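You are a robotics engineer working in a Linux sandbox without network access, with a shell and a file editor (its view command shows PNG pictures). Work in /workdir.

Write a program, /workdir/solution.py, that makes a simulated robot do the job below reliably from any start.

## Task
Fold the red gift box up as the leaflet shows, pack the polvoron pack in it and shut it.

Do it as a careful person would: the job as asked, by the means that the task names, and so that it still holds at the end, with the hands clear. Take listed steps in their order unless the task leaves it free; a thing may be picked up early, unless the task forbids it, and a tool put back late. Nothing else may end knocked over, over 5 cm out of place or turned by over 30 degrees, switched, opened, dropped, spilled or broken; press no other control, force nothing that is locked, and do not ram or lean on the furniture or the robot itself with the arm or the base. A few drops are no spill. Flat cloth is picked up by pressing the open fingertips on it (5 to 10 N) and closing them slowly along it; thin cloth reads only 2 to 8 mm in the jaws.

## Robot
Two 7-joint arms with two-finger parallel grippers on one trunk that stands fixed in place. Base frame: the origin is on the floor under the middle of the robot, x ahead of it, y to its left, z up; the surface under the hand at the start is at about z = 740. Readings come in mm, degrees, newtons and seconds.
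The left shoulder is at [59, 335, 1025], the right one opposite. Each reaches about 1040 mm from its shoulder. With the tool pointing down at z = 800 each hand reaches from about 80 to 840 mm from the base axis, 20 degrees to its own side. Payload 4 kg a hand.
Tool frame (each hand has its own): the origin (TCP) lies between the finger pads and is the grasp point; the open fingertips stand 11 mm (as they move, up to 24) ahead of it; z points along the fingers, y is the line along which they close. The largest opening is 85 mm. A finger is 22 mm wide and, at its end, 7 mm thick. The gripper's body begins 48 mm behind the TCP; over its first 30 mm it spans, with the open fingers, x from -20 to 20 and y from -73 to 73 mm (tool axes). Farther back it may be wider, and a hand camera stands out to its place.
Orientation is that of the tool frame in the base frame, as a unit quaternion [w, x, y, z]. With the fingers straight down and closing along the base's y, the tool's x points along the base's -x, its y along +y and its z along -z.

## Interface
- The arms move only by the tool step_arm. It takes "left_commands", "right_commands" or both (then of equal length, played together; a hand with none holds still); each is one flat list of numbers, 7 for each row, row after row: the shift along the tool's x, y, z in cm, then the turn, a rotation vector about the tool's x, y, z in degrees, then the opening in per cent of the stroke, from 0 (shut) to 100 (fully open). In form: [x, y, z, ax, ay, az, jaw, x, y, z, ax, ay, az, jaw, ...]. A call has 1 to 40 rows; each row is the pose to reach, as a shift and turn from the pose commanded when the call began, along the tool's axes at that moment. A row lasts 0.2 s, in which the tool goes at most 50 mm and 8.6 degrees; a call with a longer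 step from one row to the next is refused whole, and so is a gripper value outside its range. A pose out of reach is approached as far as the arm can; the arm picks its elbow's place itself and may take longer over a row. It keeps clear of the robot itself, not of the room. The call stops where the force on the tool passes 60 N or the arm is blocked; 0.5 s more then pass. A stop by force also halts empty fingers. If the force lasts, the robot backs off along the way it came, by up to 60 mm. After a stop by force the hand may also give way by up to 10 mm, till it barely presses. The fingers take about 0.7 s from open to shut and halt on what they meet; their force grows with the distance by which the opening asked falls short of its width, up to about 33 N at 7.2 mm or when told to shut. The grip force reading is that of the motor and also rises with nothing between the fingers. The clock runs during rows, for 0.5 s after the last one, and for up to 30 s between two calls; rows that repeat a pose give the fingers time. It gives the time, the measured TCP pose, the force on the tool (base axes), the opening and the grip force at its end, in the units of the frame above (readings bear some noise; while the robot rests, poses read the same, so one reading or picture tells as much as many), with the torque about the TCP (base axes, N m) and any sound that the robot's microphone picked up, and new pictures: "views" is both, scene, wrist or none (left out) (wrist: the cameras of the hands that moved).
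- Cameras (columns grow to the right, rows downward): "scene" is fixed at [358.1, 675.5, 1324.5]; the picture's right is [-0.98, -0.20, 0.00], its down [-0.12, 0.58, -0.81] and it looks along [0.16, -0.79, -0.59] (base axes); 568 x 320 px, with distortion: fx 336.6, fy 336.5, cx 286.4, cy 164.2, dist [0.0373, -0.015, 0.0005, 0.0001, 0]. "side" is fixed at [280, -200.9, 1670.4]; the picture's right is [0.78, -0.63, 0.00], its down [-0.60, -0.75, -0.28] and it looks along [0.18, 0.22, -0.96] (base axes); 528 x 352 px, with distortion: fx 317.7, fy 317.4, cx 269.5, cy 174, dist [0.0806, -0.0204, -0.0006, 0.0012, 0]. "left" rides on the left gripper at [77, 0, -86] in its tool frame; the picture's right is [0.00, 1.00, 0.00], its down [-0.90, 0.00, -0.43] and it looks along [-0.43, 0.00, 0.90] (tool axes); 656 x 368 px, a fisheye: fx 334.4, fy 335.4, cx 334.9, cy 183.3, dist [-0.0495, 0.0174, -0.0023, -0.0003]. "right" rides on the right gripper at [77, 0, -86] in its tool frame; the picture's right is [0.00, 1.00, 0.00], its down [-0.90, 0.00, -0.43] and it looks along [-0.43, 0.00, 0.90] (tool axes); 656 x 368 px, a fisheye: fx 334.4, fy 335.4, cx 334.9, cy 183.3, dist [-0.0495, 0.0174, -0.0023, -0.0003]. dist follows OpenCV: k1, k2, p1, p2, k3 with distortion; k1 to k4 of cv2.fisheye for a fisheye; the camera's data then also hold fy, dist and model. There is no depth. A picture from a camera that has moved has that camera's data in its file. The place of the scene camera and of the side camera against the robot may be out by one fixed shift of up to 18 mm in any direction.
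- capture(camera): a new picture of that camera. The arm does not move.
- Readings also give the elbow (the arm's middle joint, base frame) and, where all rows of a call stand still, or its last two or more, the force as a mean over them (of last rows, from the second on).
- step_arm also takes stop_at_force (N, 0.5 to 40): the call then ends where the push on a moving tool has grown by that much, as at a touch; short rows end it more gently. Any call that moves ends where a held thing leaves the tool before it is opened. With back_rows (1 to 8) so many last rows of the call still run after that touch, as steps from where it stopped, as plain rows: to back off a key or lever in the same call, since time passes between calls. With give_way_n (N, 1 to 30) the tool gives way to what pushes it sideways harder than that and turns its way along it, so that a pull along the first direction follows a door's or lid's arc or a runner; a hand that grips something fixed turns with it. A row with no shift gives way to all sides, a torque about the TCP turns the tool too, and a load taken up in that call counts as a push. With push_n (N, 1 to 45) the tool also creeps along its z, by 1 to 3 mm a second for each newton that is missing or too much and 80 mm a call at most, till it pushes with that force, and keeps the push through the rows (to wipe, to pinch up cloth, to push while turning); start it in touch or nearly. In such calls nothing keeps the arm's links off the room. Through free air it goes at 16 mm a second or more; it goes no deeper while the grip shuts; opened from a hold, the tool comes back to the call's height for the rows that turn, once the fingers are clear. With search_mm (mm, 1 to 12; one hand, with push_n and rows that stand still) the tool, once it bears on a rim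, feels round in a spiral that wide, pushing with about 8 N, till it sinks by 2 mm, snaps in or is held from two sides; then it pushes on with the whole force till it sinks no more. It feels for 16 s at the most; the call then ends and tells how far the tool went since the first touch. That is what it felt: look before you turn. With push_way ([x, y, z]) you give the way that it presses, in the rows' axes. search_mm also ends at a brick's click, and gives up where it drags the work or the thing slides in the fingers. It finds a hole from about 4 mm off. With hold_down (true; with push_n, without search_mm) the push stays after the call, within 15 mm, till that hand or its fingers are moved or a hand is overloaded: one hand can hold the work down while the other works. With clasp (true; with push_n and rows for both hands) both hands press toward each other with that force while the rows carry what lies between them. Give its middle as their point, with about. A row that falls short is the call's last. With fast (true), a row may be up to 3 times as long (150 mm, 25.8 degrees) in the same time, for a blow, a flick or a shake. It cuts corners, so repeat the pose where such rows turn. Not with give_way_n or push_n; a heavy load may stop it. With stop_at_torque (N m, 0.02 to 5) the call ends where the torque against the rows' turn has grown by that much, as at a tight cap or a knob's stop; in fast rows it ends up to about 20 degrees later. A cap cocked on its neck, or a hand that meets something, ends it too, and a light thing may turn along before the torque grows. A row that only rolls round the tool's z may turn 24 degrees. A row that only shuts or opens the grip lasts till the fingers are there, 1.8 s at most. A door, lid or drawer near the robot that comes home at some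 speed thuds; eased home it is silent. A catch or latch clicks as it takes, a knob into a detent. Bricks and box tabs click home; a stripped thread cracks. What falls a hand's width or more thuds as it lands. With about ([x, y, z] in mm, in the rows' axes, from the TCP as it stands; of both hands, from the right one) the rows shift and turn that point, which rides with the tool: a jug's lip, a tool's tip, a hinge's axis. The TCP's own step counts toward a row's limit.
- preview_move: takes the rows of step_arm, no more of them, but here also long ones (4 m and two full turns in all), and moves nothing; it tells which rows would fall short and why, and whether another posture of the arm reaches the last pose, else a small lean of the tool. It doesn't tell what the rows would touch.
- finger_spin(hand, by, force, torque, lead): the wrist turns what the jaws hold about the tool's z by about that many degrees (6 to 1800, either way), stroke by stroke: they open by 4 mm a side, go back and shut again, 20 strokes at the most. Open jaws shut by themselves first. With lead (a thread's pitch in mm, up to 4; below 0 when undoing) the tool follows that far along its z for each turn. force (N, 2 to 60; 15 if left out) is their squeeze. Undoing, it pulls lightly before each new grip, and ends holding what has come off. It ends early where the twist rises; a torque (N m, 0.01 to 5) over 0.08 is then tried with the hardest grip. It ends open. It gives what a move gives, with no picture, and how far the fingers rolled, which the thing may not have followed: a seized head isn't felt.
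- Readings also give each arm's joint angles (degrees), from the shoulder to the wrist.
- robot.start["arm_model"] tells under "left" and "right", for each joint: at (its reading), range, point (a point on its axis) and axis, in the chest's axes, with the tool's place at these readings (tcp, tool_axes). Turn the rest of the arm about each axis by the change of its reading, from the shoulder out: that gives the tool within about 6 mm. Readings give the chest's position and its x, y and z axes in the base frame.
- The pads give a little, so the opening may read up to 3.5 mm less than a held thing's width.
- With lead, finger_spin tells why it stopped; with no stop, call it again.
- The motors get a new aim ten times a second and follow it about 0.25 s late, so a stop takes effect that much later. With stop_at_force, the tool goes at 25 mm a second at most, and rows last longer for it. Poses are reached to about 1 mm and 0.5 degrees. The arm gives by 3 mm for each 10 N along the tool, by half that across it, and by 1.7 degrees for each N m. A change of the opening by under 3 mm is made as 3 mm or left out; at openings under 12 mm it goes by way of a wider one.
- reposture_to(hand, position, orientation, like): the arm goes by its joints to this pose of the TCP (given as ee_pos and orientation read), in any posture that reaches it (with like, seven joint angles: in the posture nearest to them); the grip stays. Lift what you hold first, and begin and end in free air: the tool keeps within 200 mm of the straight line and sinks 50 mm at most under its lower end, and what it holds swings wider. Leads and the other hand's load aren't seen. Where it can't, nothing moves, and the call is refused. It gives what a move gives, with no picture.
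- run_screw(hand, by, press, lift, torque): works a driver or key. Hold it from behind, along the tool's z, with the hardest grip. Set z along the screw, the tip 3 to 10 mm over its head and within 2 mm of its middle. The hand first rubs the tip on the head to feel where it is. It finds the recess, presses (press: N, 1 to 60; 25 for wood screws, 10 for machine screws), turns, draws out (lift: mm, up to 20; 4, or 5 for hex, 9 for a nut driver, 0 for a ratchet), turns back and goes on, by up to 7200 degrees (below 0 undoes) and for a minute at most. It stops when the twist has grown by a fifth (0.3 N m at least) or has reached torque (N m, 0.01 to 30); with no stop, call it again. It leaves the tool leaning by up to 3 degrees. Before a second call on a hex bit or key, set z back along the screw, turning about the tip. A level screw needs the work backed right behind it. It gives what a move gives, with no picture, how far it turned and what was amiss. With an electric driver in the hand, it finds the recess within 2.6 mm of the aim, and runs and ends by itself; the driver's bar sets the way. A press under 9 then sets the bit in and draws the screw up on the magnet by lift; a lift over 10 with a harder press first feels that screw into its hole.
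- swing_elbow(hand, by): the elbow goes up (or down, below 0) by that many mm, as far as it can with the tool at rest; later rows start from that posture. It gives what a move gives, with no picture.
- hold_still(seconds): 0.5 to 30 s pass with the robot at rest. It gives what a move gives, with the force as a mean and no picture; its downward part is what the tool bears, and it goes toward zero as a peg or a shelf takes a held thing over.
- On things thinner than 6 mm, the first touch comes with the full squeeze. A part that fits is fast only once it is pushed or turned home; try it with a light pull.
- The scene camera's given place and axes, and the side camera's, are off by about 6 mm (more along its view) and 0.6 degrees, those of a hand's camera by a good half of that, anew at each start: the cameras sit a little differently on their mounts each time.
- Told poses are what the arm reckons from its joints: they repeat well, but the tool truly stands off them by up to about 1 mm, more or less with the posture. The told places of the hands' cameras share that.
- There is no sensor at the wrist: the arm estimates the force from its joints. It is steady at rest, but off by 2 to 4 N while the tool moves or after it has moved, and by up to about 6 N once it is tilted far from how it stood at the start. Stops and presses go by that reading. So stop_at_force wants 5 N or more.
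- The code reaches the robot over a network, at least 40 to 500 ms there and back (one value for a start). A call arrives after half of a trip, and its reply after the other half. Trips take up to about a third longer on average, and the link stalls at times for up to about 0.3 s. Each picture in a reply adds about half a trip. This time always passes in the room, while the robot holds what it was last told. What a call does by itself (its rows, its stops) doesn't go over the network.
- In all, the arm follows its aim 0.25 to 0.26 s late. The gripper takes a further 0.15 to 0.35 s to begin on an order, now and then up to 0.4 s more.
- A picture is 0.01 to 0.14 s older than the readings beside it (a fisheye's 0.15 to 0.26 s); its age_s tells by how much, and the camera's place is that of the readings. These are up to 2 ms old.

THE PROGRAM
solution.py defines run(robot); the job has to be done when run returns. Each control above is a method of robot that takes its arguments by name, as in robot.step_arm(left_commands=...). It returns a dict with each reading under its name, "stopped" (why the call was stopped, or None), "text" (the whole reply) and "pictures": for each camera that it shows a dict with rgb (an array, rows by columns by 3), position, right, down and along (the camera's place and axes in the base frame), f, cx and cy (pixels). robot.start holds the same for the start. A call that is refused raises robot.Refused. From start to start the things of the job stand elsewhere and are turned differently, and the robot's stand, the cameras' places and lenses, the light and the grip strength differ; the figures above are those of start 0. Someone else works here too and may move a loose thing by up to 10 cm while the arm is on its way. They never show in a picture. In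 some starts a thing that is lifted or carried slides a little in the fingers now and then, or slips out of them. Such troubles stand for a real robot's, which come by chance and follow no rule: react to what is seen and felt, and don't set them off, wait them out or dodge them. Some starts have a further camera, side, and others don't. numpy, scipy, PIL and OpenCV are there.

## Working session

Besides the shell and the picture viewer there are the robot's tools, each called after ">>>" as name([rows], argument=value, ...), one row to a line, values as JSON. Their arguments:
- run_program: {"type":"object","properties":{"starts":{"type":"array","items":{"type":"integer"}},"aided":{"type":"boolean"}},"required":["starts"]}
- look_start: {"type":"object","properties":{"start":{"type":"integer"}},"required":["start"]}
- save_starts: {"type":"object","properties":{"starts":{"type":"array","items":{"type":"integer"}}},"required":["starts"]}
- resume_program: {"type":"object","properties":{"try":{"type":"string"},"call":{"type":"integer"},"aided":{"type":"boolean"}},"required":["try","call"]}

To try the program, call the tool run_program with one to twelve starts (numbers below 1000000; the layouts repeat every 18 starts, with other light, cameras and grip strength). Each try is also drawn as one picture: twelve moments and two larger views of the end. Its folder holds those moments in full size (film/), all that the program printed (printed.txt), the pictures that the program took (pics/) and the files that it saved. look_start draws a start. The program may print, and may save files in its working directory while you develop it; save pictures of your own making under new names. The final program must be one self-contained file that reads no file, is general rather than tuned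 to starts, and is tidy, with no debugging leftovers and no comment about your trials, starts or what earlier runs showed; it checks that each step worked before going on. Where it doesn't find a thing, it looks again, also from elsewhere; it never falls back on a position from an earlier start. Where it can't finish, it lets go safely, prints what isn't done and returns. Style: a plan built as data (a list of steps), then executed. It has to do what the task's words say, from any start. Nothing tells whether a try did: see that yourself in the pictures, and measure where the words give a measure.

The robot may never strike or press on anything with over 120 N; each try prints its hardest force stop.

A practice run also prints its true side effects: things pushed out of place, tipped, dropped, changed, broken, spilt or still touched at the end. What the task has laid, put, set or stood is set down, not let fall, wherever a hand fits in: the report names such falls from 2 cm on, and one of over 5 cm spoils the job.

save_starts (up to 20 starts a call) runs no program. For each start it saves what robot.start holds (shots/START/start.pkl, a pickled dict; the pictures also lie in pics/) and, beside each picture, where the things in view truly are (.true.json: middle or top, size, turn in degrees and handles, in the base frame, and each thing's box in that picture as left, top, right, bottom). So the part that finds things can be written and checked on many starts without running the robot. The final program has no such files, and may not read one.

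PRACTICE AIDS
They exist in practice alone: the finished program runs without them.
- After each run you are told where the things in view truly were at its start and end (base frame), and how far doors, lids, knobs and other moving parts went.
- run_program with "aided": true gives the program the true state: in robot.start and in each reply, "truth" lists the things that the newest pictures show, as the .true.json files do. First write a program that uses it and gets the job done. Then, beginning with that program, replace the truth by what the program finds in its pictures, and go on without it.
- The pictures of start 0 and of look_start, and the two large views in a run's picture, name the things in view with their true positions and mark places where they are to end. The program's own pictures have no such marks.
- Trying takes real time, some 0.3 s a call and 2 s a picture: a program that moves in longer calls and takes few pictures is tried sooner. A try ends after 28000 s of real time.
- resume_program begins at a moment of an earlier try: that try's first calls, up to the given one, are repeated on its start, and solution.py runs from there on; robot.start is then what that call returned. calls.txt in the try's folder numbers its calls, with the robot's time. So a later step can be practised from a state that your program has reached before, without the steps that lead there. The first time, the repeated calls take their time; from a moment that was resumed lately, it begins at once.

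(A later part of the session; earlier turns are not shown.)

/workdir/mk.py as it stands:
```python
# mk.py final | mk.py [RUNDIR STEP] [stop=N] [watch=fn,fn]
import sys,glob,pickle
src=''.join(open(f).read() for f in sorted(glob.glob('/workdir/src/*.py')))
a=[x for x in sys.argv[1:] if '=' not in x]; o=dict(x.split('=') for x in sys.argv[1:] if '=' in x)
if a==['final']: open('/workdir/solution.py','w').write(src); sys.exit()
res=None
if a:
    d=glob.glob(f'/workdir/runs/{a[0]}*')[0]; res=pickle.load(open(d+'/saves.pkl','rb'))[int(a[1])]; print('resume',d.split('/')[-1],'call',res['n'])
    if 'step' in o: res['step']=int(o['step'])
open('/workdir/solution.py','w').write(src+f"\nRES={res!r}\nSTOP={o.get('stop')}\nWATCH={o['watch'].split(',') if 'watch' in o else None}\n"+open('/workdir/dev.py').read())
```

```bash
cd /workdir && ls && wc -l src/*.py solution.py dev.py mk.py && cat src/a_motion.py
```

```text
data1.py
dev.py
dry.py
dry2.py
e1.py
e10.py
e11.py
e12.py
e13.py
e14.py
e15.py
e16.py
e17.py
e18.py
e2.py
e3.py
e4.py
e5.py
e6.py
e7.py
e8.py
e9.py
kit.py
kit_works.py
lib.py
mk.py
mk.sh
p.py
p_works.py
pics
runs
sheet.py
shots
solution.py
src
start0
t1.py
t2.py
t3.py
t4.py
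tail.py
v
vt.py
   226 src/a_motion.py
    93 src/b_model.py
   175 src/c_sight.py
   147 src/d_job.py
   474 src/e_steps.py
    92 src/f_plan.py
  1273 solution.py
    62 dev.py
    10 mk.py
  2552 total
"""Fold the red gift box, put the polvoron pack in it and shut it.

Lengths are in mm and angles in degrees. The box frame has its origin on the table under the
middle of the box's floor, X along the box, Y toward the lid and Z up. The wrist cameras fit a
jointed model of the card to the pictures; every step of PLAN is checked against that fit.
"""
from contextlib import suppress
from functools import partial
from typing import Callable, NamedTuple

import cv2
import numpy as np
from scipy.spatial.transform import Rotation

HANDS = ("left", "right")
EX, EY, EZ = np.eye(3)


class Trouble(Exception):
    """A step can't go on as planned."""


def sin(a):
    return np.sin(np.radians(a))


def cos(a):
    return np.cos(np.radians(a))


def wrap(a, middle=0.0):
    return (a - middle + 180) % 360 - 180 + middle


def turn(axis, a):
    return Rotation.from_rotvec(np.asarray(axis, float) * a, degrees=True).as_matrix()


def level(a):
    """Unit vector in the X-Y plane."""
    return np.array([cos(a), sin(a), 0.0])


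def upright(a):
    """Unit vector in the Y-Z plane, in which the lid swings."""
    return np.array([0.0, cos(a), sin(a)])


# ---------------------------------------------------------------- hands and motion

ROLL_MIDDLE = {"left": -48.0, "right": 48.0}   # camera azimuth at the middle of the wrist's travel


def tip_ahead(opening):
    """How far the fingertips stand ahead of the TCP."""
    swing = 37.0 - (85.0 - opening) / 2
    return 11.0 + np.sqrt(57.4 ** 2 - swing ** 2) - np.sqrt(57.4 ** 2 - 37.0 ** 2)


def tool_axes(azimuth, lean_x, lean_y):
    """Tool axes of a hand that points down, its camera toward azimuth, and is then leaned."""
    return turn((-lean_y, lean_x, 0), 1) @ turn(EZ, azimuth) @ np.diag([1.0, -1.0, -1.0])


def tool_angles(axes):
    """The inverse of tool_axes."""
    up = -axes[:, 2]
    lean = np.degrees(np.arccos(np.clip(up[2], -1, 1))) * up[:2] / (np.hypot(*up[:2]) + 1e-12)
    x = turn((-lean[1], lean[0], 0), -1) @ axes[:, 0]
    return np.degrees(np.arctan2(x[1], x[0])), lean[0], lean[1]


class Tip(NamedTuple):
    """A hand's pose: the point `spot` (tool x, y) of the plane of its fingertips lies at `at`."""
    at: tuple
    azimuth: float
    lean: float = 0.0
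    toward: float = 0.0
    opening: float = 0.0
    spot: tuple = (0.0, 0.0)

    @classmethod
    def along(cls, at, body, camera, opening=0.0):
        """The pose whose body lies in the direction `body` and its camera toward `camera`."""
        z = -body / np.linalg.norm(body)
        x = camera - z * (z @ camera)
        x = x / np.linalg.norm(x)
        azimuth, lean_x, lean_y = tool_angles(np.c_[x, np.cross(z, x), z])
        toward = np.degrees(np.arctan2(lean_y, lean_x))
        return cls(at, azimuth, np.hypot(lean_x, lean_y), toward, opening)

    @property
    def axes(self):
        return tool_axes(self.azimuth, *(self.lean * level(self.toward)[:2]))

    def moved(self, *shift):
        return self._replace(at=np.add(self.at, shift))

    def opened(self, opening):
        return self._replace(opening=opening)

    def touching(self, push, gap=0.0):
        """Shut fingers set back so that their corner meets a card through `at`, facing `push`."""
        x, y, _ = self.axes.T
        corner = 11 * x * np.clip(3 * x @ push, -1, 1) + 7 * y * np.clip(3 * y @ push, -1, 1)
        return self.moved(*(-corner - push * (CARD / 2 + gap)))

    def above(self, height):
        return self.moved(0, 0, max(0.0, height - self.at[2]))


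class Frame(NamedTuple):
    """A place on the table: its origin in the base frame and its turn about the vertical."""
    origin: np.ndarray
    yaw: float

    def state(self, hand, tip):
        """Fingertip place, azimuth, leans and opening of a Tip in this frame, in base terms."""
        angles = (wrap(tip.azimuth + self.yaw, ROLL_MIDDLE[hand]),
                  *(tip.lean * level(tip.toward + self.yaw)[:2]))
        at = self.origin + turn(EZ, self.yaw) @ tip.at - tool_axes(*angles)[:, :2] @ tip.spot
        return np.r_[at, angles, tip.opening]


class Arms:
    """Moves both hands through waypoints and keeps track of what they were last told."""

    def __init__(self, robot):
        self.robot = robot
        self.reading = robot.start
        self.sounds = []
        self.state = {}
        for hand in HANDS:
            self.state[hand] = self.measured(hand, np.clip(self.reading[hand + "_width"], 0, 85))

    def measured(self, hand, opening):
        w, *xyz = self.reading[hand + "_orientation"]
        axes = Rotation.from_quat([*xyz, w]).as_matrix()
        azimuth, *lean = tool_angles(axes)
        near = self.state[hand][3] if hand in self.state else ROLL_MIDDLE[hand]
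        at = self.reading[hand + "_ee_pos"] + axes[:, 2] * tip_ahead(opening)
        return np.r_[at, wrap(azimuth, near), lean, opening]

    def width(self, hand):
        return self.reading[hand + "_width"]

    @staticmethod
    def _tcp(state):
        axes = tool_axes(*state[3:6])
        return state[:3] - axes[:, 2] * tip_ahead(state[6]), axes

    def _commands(self, hand, rows):
        start, start_axes = self._tcp(self.state[hand])
        numbers = []
        for row in rows:
            at, axes = self._tcp(row)
            numbers += [*(start_axes.T @ (at - start) / 10),
                        *Rotation.from_matrix(start_axes.T @ axes).as_rotvec(degrees=True),
                        np.clip(row[6] / 0.85, 0, 100)]
        return [float(n) for n in numbers]

    def _rows(self, ways, step, swing, hold):
        """Cuts the waypoints into rows, both hands reaching their n-th waypoint together."""
        rows = {hand: [self.state[hand]] for hand in ways}
        for i in range(max(len(way) for way in ways.values())):
            legs = {hand: way[min(i, len(way) - 1)] - rows[hand][-1] for hand, way in ways.items()}
            need = max(max(np.linalg.norm(d[:3]) / step, (abs(d[3]) + np.hypot(d[4], d[5])) / swing,
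                           abs(d[6]) / 20) for d in legs.values())
            count = max(1, int(np.ceil(need - 1e-6)))
            for hand, leg in legs.items():
                rows[hand] += [rows[hand][-1] + leg * k / count for k in range(1, count + 1)]
        return {hand: way[1:] + way[-1:] * hold for hand, way in rows.items()}

    def follow(self, ways, step=35.0, swing=7.5, hold=1, carrying=False, **options):
        """Runs through the states in `ways`; `step` and `swing` are the most that a row moves."""
        rows = self._rows(ways, step, swing, hold)
        for _ in range(60):
            if not any(rows.values()):
                return
            batch = {hand: way[:40] for hand, way in rows.items()}
            commands = {hand + "_commands": self._commands(hand, way) for hand, way in batch.items()}
            try:
                self.reading = reply = self.robot.step_arm(**commands, **options)
            except self.robot.Refused as refusal:
                raise Trouble(f"a move was refused: {refusal}") from refusal
            self.sounds += [line for line in reply["text"].split("\n") if "heard" in line]
            short = [hand for hand in batch if f"{hand} hand out of reach" in reply["text"]]
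            done = len(next(iter(batch.values())))
            if reply["stopped"]:
                done = self._nearest_row(batch) + 1
            for hand, way in batch.items():
                self.state[hand] = way[done - 1]
                if reply["stopped"] or hand in short:
                    self.state[hand] = self.measured(hand, way[done - 1][6])
                if hand in short and np.linalg.norm(self.state[hand][:3] - way[done - 1][:3]) > 30:
                    raise Trouble(f"the {hand} hand can't reach that far")
            if reply["stopped"] and "stop_at_force" in options:
                return
            # Card that slides between open jaws is told as a thing that has left the tool.
            if reply["stopped"] and (carrying or "left the tool" not in reply["stopped"]):
                raise Trouble(reply["stopped"])
            rows = {hand: way[done:] for hand, way in rows.items()}
            if (reply["stopped"] or short) and any(rows.values()):
                rows = self._rows(rows, step, swing, 0)
        raise Trouble("the arms keep stopping")

    def reposture(self, hand, state, joints):
        """Goes to a state in the posture nearest to the joint angles."""
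        at, axes = self._tcp(state)
        *xyz, w = Rotation.from_matrix(axes).as_quat().tolist()
        try:
            self.reading = self.robot.reposture_to(hand=hand, position=at.tolist(), orientation=[w, *xyz],
                                                   like=list(joints))
        except self.robot.Refused as refusal:
            raise Trouble(f"a change of posture was refused: {refusal}") from refusal
        self.state[hand] = state
        if self.reading["stopped"]:
            self.state[hand] = self.measured(hand, state[6])
            raise Trouble(self.reading["stopped"])

    def _nearest_row(self, batch):
        miss = sum(np.abs(np.array(way) - self.measured(hand, np.clip(self.width(hand), 0, 85))).sum(1)
                   for hand, way in batch.items())
        return int(np.argmin(miss))
```

```bash
cd /workdir && cat src/b_model.py src/c_sight.py
```

```text
# ---------------------------------------------------------------- the card

CARD = 1.7
PACK_WIDTH, PACK_HEIGHT = 52.0, 26.0


class Panel(NamedTuple):
    """A stiff piece of the blank as it lies flat, hinged to its parent."""
    parent: str
    pivot: tuple
    outward: float
    outline: list


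def mirrored(half):
    return half + [(-x, y) for x, y in reversed(half)]


def blank():
    notch = [(10 * cos(a), -102 + 10 * sin(a)) for a in (0, 36, 72)]
    panels = {
        "floor": Panel("", (0, 0), 0, mirrored([(90.8, -51), (90.8, 51)])),
        "front": Panel("floor", (0, -51), -90, mirrored([(88.4, -51), (88.4, -102)] + notch)),
        "back": Panel("floor", (0, 51), 90, mirrored([(88.4, 51), (88.4, 103.2)])),
        "lid": Panel("back", (0, 103.2), 90, mirrored([(82.4, 103.2), (82.4, 202.8)])),
        "tuck": Panel("lid", (0, 202.8), 90, mirrored(
            [(78.5, 202.8), (78.5, 229), (76.5, 236), (71.5, 243.5), (64, 248), (58, 249)])),
    }
    ear = [(88.4, 53), (131.5, 53), (135, 57), (135, 85.3), (110.5, 99.5), (88.4, 100.8)]
    wing = [(82.4, 105.3), (89, 106.5), (95.3, 109.3), (103.8, 115.5), (112.5, 125.3), (126.3, 147),
            (126.3, 182.8), (82.4, 198)]
    right_half = {
        "outer": ("floor", 90.8, [(90.8, -51), (142.8, -51), (142.8, 51), (90.8, 51)]),
        "top": ("{} outer", 142.8, [(142.8, -48.3), (147.5, -48.3), (147.5, 48.3), (142.8, 48.3)]),
        "inner": ("{} top", 147.5, [(147.5, -48.3), (198, -45.5), (198, 45.5), (147.5, 48.3)]),
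        "front ear": ("front", 88.4, [(x, -y) for x, y in ear]),
        "back ear": ("back", 88.4, ear),
        "wing": ("lid", 82.4, wing),
    }
    for side, s in SIDES.items():
        for name, (parent, hinge, outline) in right_half.items():
            panels[f"{side} {name}"] = Panel(parent.format(side), (s * hinge, 0), 90 - 90 * s,
                                             [(s * x, y) for x, y in outline])
    return panels


def rim(outline, spacing=5.0):
    """Points round an outline, and the outline's direction at each."""
    points, directions = [], []
    for a, b in zip(np.array(outline), np.roll(outline, -1, axis=0)):
        length = np.linalg.norm(b - a)
        count = max(1, round(length / spacing))
        for k in range(count):
            points.append([*(a + (b - a) * (k + 0.5) / count), CARD / 2])
            directions.append([*((b - a) / length), 0])
    return np.array(points), np.array(directions)


SIDES = {"left": -1, "right": 1}
PANELS = blank()
FOLDS = [name for name in PANELS if name != "floor"]
RIMS = {name: rim(panel.outline) for name, panel in PANELS.items()}
FACES = {name: np.concatenate([np.linspace(a, b, 5, endpoint=False)
                               for a, b in zip(panel.outline, np.roll(panel.outline, -1, axis=0))])
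         for name, panel in PANELS.items()}


def pack_print():
    """Points of the purple, green and red ovals on the pack's top, in the pack's frame."""
    oval = np.array([(r * 11.3 * cos(a), r * 23 * sin(a), PACK_HEIGHT)
                     for r, step in ((0.5, 90), (0.9, 30)) for a in range(0, 360, step)])
    return {"purple": oval + (51.5, 0, 0), "green": oval[np.abs(oval[:, 1]) > 10], "red": oval - (51.5, 0, 0)}


def placed(box):
    """Rotation and shift that take each flat panel to its place in the base frame."""
    places = {"floor": (turn(EZ, box["yaw"]), np.array([box["x"], box["y"], box["z"]]))}
    for name in FOLDS:
        panel = PANELS[name]
        rotation, shift = places[panel.parent]
        fold, pivot = turn(level(panel.outward - 90), box[name]), np.r_[panel.pivot, CARD / 2]
        places[name] = rotation @ fold, shift + rotation @ (pivot - fold @ pivot)
    return places


def rims(box):
    """Points, directions and face normals along the edges of all panels."""
    parts = [(RIMS[name][0] @ rotation.T + shift, RIMS[name][1] @ rotation.T,
              np.tile(rotation[:, 2], (len(RIMS[name][0]), 1)))
             for name, (rotation, shift) in placed(box).items()]
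    return [np.concatenate(part) for part in zip(*parts)]


# ---------------------------------------------------------------- seeing

SEAT = {"dx": 3.0, "dy": 3.0, "dz": 5.0, "rx": 0.4, "ry": 0.4, "rz": 0.4}   # how far a camera may sit off
SEATS = {f"{hand} {name}": spread for hand in HANDS for name, spread in SEAT.items()}


def sample(image, pixels):
    rows = pixels.reshape(-1, *pixels.shape[-2:]).astype(np.float32)
    return cv2.remap(image, rows[..., 0], rows[..., 1], cv2.INTER_LINEAR).reshape(pixels.shape[:-1])


class View:
    """One picture of a hand's camera."""

    def __init__(self, hand, picture):
        self.hand, self.picture = hand, picture
        rgb = cv2.GaussianBlur(picture["rgb"].astype(np.float32), (0, 0), 0.7)
        r, g, b = rgb.transpose(2, 0, 1)
        self.redness = (r - g - 0.5 * (g - b)) / (r + g + 30)
        self.colours = {"red": np.clip((self.redness - 0.05) / 0.18, 0, 1),
                        "green": np.clip((g - np.maximum(r, b)) / (g + 30) / 0.2, 0, 1),
                        "purple": np.clip((b - np.maximum(g, 0.85 * r)) / (b + 30) / 0.15, 0, 1)}
        dark = cv2.morphologyEx((rgb.max(2) < 55).astype(np.uint8), cv2.MORPH_OPEN, np.ones((3, 3)))
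        self.clear = 1 - cv2.dilate(dark, np.ones((13, 13))).astype(np.float32)
        blobs, _ = cv2.findContours((self.redness > 0.15).astype(np.uint8), cv2.RETR_EXTERNAL,
                                    cv2.CHAIN_APPROX_SIMPLE)
        self.colours["card"] = cv2.drawContours(np.zeros_like(self.clear), blobs, -1, 1, cv2.FILLED)
        self.colours["table"] = 1 - self.colours["card"]

    def pixels(self, points, known):
        """Projects base-frame points, with the camera's seat corrected by what is known of it."""
        picture = self.picture
        seat = np.array([known[f"{self.hand} {name}"] for name in SEAT])
        axes = np.array([picture["right"], picture["down"], picture["along"]])
        local = ((points - picture["position"]) @ axes.T - seat[:3]) @ turn(seat[3:], 1)
        radius = np.hypot(local[..., 0], local[..., 1]) + 1e-9
        angle = np.minimum(np.arctan2(radius, local[..., 2]), 1.5)
        scale = angle * np.polyval([*picture["dist"][::-1], 1], angle ** 2) / radius
        return (local[..., :2] * scale[..., None] * (picture["f"], picture["fy"])
                + (picture["cx"], picture["cy"]))

    def cover(self, known):
        """The part of the picture that the card should cover."""
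        mask = np.zeros_like(self.clear)
        faces = [np.c_[FACES[name], np.full(len(FACES[name]), height)] @ rotation.T + shift
                 for name, (rotation, shift) in placed(known).items() for height in (0, CARD)]
        corners = np.round(self.pixels(np.concatenate(faces), known) * 8).astype(np.int32)
        for face in np.split(corners, np.cumsum([len(face) for face in faces])[:-1]):
            cv2.fillPoly(mask, [face], 1, shift=3)
        return mask

    def mismatch(self, known):
        """How many pixels the model and the picture disagree on, beyond a constant."""
        return float((self.cover(known) * (1 - 2 * self.colours["card"]) * self.clear).sum())

    def edges(self, known, reach):
        """Matches the model's outline with the card's, which may lie `reach` pixels off."""
        points, directions, faces = rims(known)
        at = self.pixels(points, known)
        along = self.pixels(points + directions, known) - at
        length = np.linalg.norm(along, axis=1)
        normal = along[:, ::-1] * (1, -1) / (length[:, None] + 1e-9)
        cover, beside = self.cover(known), np.arange(3, 6)[:, None, None] * normal
        ahead, behind = sample(cover, at + beside).max(0), sample(cover, at - beside).max(0)
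        normal = normal * np.where(ahead < behind, 1, -1)[:, None]
        face = np.sign(((self.pixels(points + faces, known) - at) * normal).sum(1)) * CARD / 2
        at = self.pixels(points + faces * face[:, None], known)

        steps = np.arange(-reach - 3, reach + 3.01, 0.5)[:, None]
        line = at + steps[..., None] * normal
        redness, clear = sample(self.redness, line), sample(self.clear, line)
        fall = redness[4:-8] - redness[8:-4]
        plausible = (redness[:-12] > 0.17) & (redness[12:] < 0.13) & (clear[12:] > 0.5)
        score = fall * plausible * np.exp(-0.5 * (steps[6:-6] / reach) ** 2)
        best = score.argmax(0)
        near = np.abs(np.arange(len(fall))[:, None] - best) <= 3
        weight = np.maximum(fall - 0.3 * fall[best, np.arange(len(best))], 0) * near + 1e-9
        target = at + normal * ((weight * steps[6:-6]).sum(0) / weight.sum(0))[:, None]
        shows = (np.minimum(ahead, behind) < 0.1) & (length > 0.25) & (clear[len(steps) // 2 + 6] > 0.9)
        return Edges(self, shows, face[shows], normal[shows], target[shows], score.max(0)[shows] > 0.03)


class Edges(NamedTuple):
    """The rim points that should show against the background in a view, and where they were found."""
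    view: View
    shows: np.ndarray
    face: np.ndarray
    normal: np.ndarray
    target: np.ndarray
    found: np.ndarray

    def misses(self, known, points, faces):
        at = self.view.pixels(points[self.shows] + faces[self.shows] * self.face[:, None], known)
        return ((at - self.target) * self.normal).sum(1)


class Fit(NamedTuple):
    """The values that explain the pictures best, their doubt, and the share of outline they explain."""
    values: dict
    doubt: dict
    share: float


def fit(views, guess, spread, reaches=(14, 10, 7, 5, 3, 3)):
    """Moves the values named in `spread` (their likely errors) till model and pictures agree."""
    names, prior = list(spread), 1 / np.array(list(spread.values()), float) ** 2
    known = dict(guess)

    def misses(values):
        points, _, faces = rims(values)
        return np.concatenate([e.misses(values, points, faces) for e in edges])

    for reach in reaches:
        edges = [view.edges(known, reach) for view in views]
        found = np.concatenate([e.found for e in edges])
        miss = misses(known)
        slopes = np.array([(misses({**known, name: known[name] + 0.05}) - miss) / 0.05 for name in names]).T
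        away = np.array([known[name] - guess[name] for name in names])
        change = np.zeros(len(names))
        for _ in range(5):
            weight = 0.5 * found / (1 + ((miss + slopes @ change) / (0.4 * reach)) ** 2) ** 2
            system = slopes.T @ (slopes * weight[:, None]) + np.diag(prior)
            change = -np.linalg.solve(system, slopes.T @ (weight * miss) + prior * away)
        known.update({name: known[name] + step for name, step in zip(names, change)})
    hits = (found & (np.abs(miss + slopes @ change) < 1.5)).sum()
    return Fit(known, dict(zip(names, np.sqrt(np.diag(np.linalg.inv(system))))), hits / max(len(miss), 60))


class Match(NamedTuple):
    """The sum and the median of how well a thing's colours match (0 to 1) if it lies in a frame."""
    score: float
    quality: float
    frame: Frame


def search(views, known, marks, centre, reach, cell):
    """Finds a thing by its `marks` (points in its frame, by colour) within `reach` of `centre`."""
    def best_place(centre, reach, cell, yaw):
        x, y = np.meshgrid(*(c + np.arange(-r, r + cell / 2, cell) for c, r in zip(centre, reach)))
        places = np.c_[x.ravel(), y.ravel(), np.full(x.size, known["z"])]
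        matches = []
        for colour, points in marks.items():
            points = places[:, None] + points @ turn(EZ, yaw).T
            total, weight = 0.003, 0.01
            for view in views:
                pixels = view.pixels(points, known)
                clear = sample(view.clear, pixels)
                total, weight = total + clear * sample(view.colours[colour], pixels), weight + clear
            matches.append((total / weight).mean(1))
        best = np.sum(matches, axis=0).argmax()
        return Match(np.sum(matches, axis=0)[best], np.median(matches, axis=0)[best], Frame(places[best], wrap(yaw)))

    def refined(match):
        for scale in (1, 0.35, 0.12):
            match = max((best_place(match.frame.origin[:2], (cell * scale,) * 2, cell * scale / 3,
                                    match.frame.yaw + 4 * scale * k) for k in range(-3, 4)), key=lambda m: m.score)
        return match

    rough = sorted((best_place(centre, reach, cell, yaw) for yaw in range(0, 360, 12)), key=lambda m: -m.score)
    return max(map(refined, rough[:10]), key=lambda m: m.score)


def card_marks(known):
    """Points on the card, folded as it is, and on the table round it, in the box frame."""
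    places = placed({**known, "x": 0, "y": 0, "z": 0, "yaw": 0})
    card, footprint = [], np.zeros((120, 120), np.uint8)
    for name, (rotation, shift) in places.items():
        face = np.c_[FACES[name], np.zeros(len(FACES[name]))] @ rotation.T + shift
        cv2.fillPoly(footprint, [np.round(face[:, 1::-1] / 5 + 60).astype(np.int32)], 1)
        card += list(0.7 * face[::len(face) // 4] + 0.3 * face.mean(0))
    ring = cv2.dilate(footprint, np.ones((9, 9))) - cv2.dilate(footprint, np.ones((7, 7)))
    table = (np.argwhere(ring)[::7] - 60) * 5.0
    return {"card": np.array(card), "table": np.c_[table, np.zeros(len(table))]}
```

```bash
cd /workdir && cat src/d_job.py src/f_plan.py
```

```text
# ---------------------------------------------------------------- what the robot knows

TABLE = 740.0
POSE = {"x": 20.0, "y": 20.0, "yaw": 5.0}   # how far the box may shift unnoticed during a step
GOOD_SHARE = 0.6
POSTURES = {"left": (-22, 21, -42, 92, 15, 73, -25),    # six joint angles, and the camera's
            "right": (5, 33, -48, 76, 25, 82, 55)}      # azimuth when the seventh is zero


class Job:
    """The arms, and what has been seen of the box and the pack."""

    def __init__(self, robot):
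        self.robot, self.arms = robot, Arms(robot)
        self.known = {**dict.fromkeys([*POSE, *FOLDS, *SEATS], 0.0), "z": TABLE}
        self.loose = {**SEATS, "z": 8.0}   # values that each fit still has to find
        self.pack = None
        self.clicked = set()
        self.attempt = 0

    def __getitem__(self, name):
        return self.known[name]

    def frame(self, x, y, yaw=0.0):
        return Frame(np.array([x, y, self["z"]]), yaw)

    @property
    def box(self):
        return self.frame(self["x"], self["y"], self["yaw"])

    @property
    def headroom(self):
        """A height at which fingertips pass over everything."""
        return max(80.0, rims(self.known)[0][:, 2].max() - self["z"] + 35)

    def together(self, ways, frame=None, **options):
        frame = frame or self.box
        self.arms.follow({hand: [frame.state(hand, tip) for tip in tips] for hand, tips in ways.items()},
                         **options)

    def move(self, hand, *tips, **options):
        self.together({hand: tips}, **options)

    def rise(self, hands=HANDS):
        top = self["z"] + self.headroom
        ways = {hand: [np.r_[state[:2], top, state[3:]]]
                for hand, state in self.arms.state.items() if hand in hands and state[2] < top - 1}
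        if ways:
            self.arms.follow(ways, hold=0)

    def roll(self, goals):
        """Turns the wrists on the spot to the azimuths of the goal states."""
        ways = {hand: [np.r_[self.arms.state[hand][:3], goal[3], self.arms.state[hand][4:]]]
                for hand, goal in goals.items() if abs(goal[3] - self.arms.state[hand][3]) > 30}
        if ways:
            self.arms.follow(ways, swing=20, hold=0)

    def square_elbow(self, hand, state):
        """Takes the arm to a state with its elbow up and a little out, clear of the other arm."""
        *posture, heading = POSTURES[hand]
        posture = [*posture, SIDES[hand] * (state[3] - heading)]
        swung = abs(self.arms.reading[hand + "_joint angles"][2] - posture[2]) > 20
        if swung or np.abs(state - self.arms.state[hand]).max() > 1:
            self.arms.reposture(hand, state, posture)

    def ready(self, tips, frame=None):
        """Turns the hands at their lookouts as the tips need them."""
        self.roll({hand: (frame or self.box).state(hand, tip) for hand, tip in tips.items()})
        for hand in tips:
            self.square_elbow(hand, self.arms.state[hand])

    def approach(self, tips, frame=None):
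        """From the lookouts over everything, and then down, to the tips."""
        self.ready(tips, frame)
        self.together({hand: [tip.above(self.headroom), tip] for hand, tip in tips.items()}, frame)

    def capture(self, hands=HANDS):
        return [View(hand, self.robot.capture(camera=hand)["pictures"][hand]) for hand in hands]

    def views_from(self, x, y, azimuth, height=260, apart=150):
        """Pictures from two lookouts on either side of a place."""
        self.rise()
        goals = {hand: self.frame(x, y).state(hand, Tip((0, -side * apart, height), azimuth))
                 for hand, side in SIDES.items()}
        self.arms.follow({hand: [np.r_[goal[:3], self.arms.state[hand][3], goal[4:]]]
                          for hand, goal in goals.items()}, hold=0)
        self.roll(goals)
        self.arms.follow({hand: [goal] for hand, goal in goals.items()}, hold=1)
        return self.capture()

    def look(self, *outcomes):
        """Finds the box anew; `outcomes` are fold angles that the last step may have left."""
        facing = abs(wrap(self["yaw"], -90) + 90) < 45 and self["front"] > 45
        x, y = np.clip(self["x"], 360, 440), np.clip(self["y"], 0, 150)
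        lookouts = [(x + 60, y + 30, 0), (x - 10, y, 180)]
        views = []
        for lookout in lookouts[::-1] if facing else lookouts:
            views += self.views_from(*lookout)
            if self.locate(views, outcomes):
                return views
        raise Trouble("the box can't be made out")

    def locate(self, views, outcomes=(), reach=(130, 130)):
        """Fits the box to the views, searching within `reach` if it isn't where it was."""
        outcomes = [*outcomes, {}]
        changing = {name: 20.0 for outcome in outcomes for name in outcome}
        spread = {**POSE, **dict.fromkeys(FOLDS, 1.5), **changing, **self.loose}

        def mismatch(values):
            return sum(view.mismatch(values) for view in views)

        def best_fit(known):
            best = min((fit(views, {**known, **outcome}, spread) for outcome in outcomes),
                       key=lambda result: mismatch(result.values))
            for name in changing:
                other = min(({**best.values, name: angle} for angle in range(-50, 130, 10)), key=mismatch)
                if mismatch(other) < mismatch(best.values) - 100:
                    best = min(best, fit(views, other, spread), key=lambda result: mismatch(result.values))
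            return best

        best = best_fit(self.known)
        if best.share < GOOD_SHARE:
            frame = max((search(views, self.known, card_marks({**self.known, **outcome}), self.box.origin[:2], reach, 20)
                         for outcome in outcomes), key=lambda match: match.score).frame
            best = best_fit({**self.known, "x": frame.origin[0], "y": frame.origin[1], "yaw": frame.yaw})
        if best.share >= GOOD_SHARE:
            self.known = best.values
        return best.share >= GOOD_SHARE

    def spot_pack(self, views, centre, reach):
        match = search(views, self.known, pack_print(), centre, reach, 12)
        self.pack = match.frame if match.quality > 0.5 else None
        return self.pack is not None

    def withdraw(self):
        """Opens the jaws a little and draws the hands back along their fingers, then up."""
        for hand, state in self.arms.state.items():
            if state[2] < self["z"] + self.headroom:
                loose = np.r_[state[:6], min(85, max(state[6], self.arms.width(hand)) + 14)]
                back = loose - np.r_[70 * tool_axes(*state[3:6])[:, 2], 0, 0, 0, 0]
                for way in (loose, back):
                    with suppress(Trouble):
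                        self.arms.follow({hand: [way]}, step=15, hold=2)
        with suppress(Trouble):
            self.rise()


# ---------------------------------------------------------------- the plan

class Step(NamedTuple):
    """`act` works on the box at `place`. A look then tells which of the `outcomes` (fold angles)
    came about, and the step counts once the folds have their `least` angles and `check` holds."""
    goal: str
    act: Callable
    place: tuple = None
    outcomes: tuple = None
    least: dict = {}
    check: Callable = None

    def is_done(self, job):
        return (all(job[name] >= angle for name, angle in self.least.items())
                and (self.check is None or self.check(job)))


def ears(wall, angle):
    return {f"{side} {wall} ear": angle for side in SIDES}


def end_ears(side, angle):
    return {f"{side} {wall} ear": angle for wall in ("front", "back")}


def end_wall(side, *angles):
    return dict(zip((f"{side} outer", f"{side} top", f"{side} inner"), angles))


ENDS = ("right", "left")
PLAN = [
    Step("take a stand", take_stand),
    Step("find the box and the pack", survey),
    Step("feel the table", feel_table, outcomes=()),
    Step("put the pack aside", park_pack, check=is_parked),
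    Step("calibrate the cameras", calibrate, ACROSS),
    Step("lift the tuck's edge", lift_tuck, ACROSS, ({"tuck": 18},), {"tuck": 9}),
    Step("lift the front wall's edge", lift_front, ACROSS, ({"front": 18},), {"front": 9}),
    Step("raise the front wall", raise_front, ACROSS, ({"front": 86, **ears("front", -33)},), {"front": 81}),
    Step("raise the back wall", raise_back, ACROSS,
         ({"back": 88, "lid": -30, "tuck": 8, **ears("back", -40)},), {"back": 81}),
    *(Step(f"lift the {side} end's edge", partial(lift_end, side=side), FACING,
           ({f"{side} inner": 18},), {f"{side} inner": 9}) for side in ENDS),
    *(Step(f"fold the {side} ears in", partial(fold_ears, side=side), FACING,
           (end_ears(side, 78),), end_ears(side, 60)) for side in ENDS),
    *(Step(f"raise and lock the {side} end", partial(lock_end, side=side), FACING,
           ({**end_wall(side, 90, 90, 90), **end_ears(side, 89)}, end_wall(side, 50, 50, 60)),
           {f"{side} outer": 84}, lambda job, side=side: side in job.clicked) for side in ENDS),
    Step("put the pack into the box", pack_box, FACING, (), check=is_packed),
    *(Step(f"fold the {side} wing in", partial(fold_wing, side=side), FACING,
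           ({f"{side} wing": 91, "lid": -15},), {f"{side} wing": 80}) for side in ENDS),
    Step("shut the lid", shut_lid, FACING, ({"lid": 89, "tuck": 90}, {"lid": 30, "tuck": 55}), {"lid": 85}),
]
ATTEMPTS = 3


def carry_out(job, step):
    """Tries a step until it is seen to be done."""
    if step.check is not None and step.is_done(job):
        return True
    for job.attempt in range(ATTEMPTS):
        acted = False
        try:
            if step.place is not None:
                bring(job, step.place)
            step.act(job)
            acted = True
        except Trouble as trouble:
            print(f"Trouble while trying to {step.goal}: {trouble}")
            job.withdraw()
        if step.outcomes is None and acted:
            if step.is_done(job):
                return True
            continue
        try:
            job.look(*step.outcomes or ())
        except Trouble as trouble:
            print(f"Trouble while checking: {trouble}")
            continue
        if (acted or step.least) and step.is_done(job):
            return True
    return False


def run(robot):
    job = Job(robot)
    for number, step in enumerate(PLAN):
        if not carry_out(job, step):
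            job.withdraw()
            print("Not done:", "; ".join(left.goal for left in PLAN[number:]))
            return
    print("The box is folded, packed and shut.")
```

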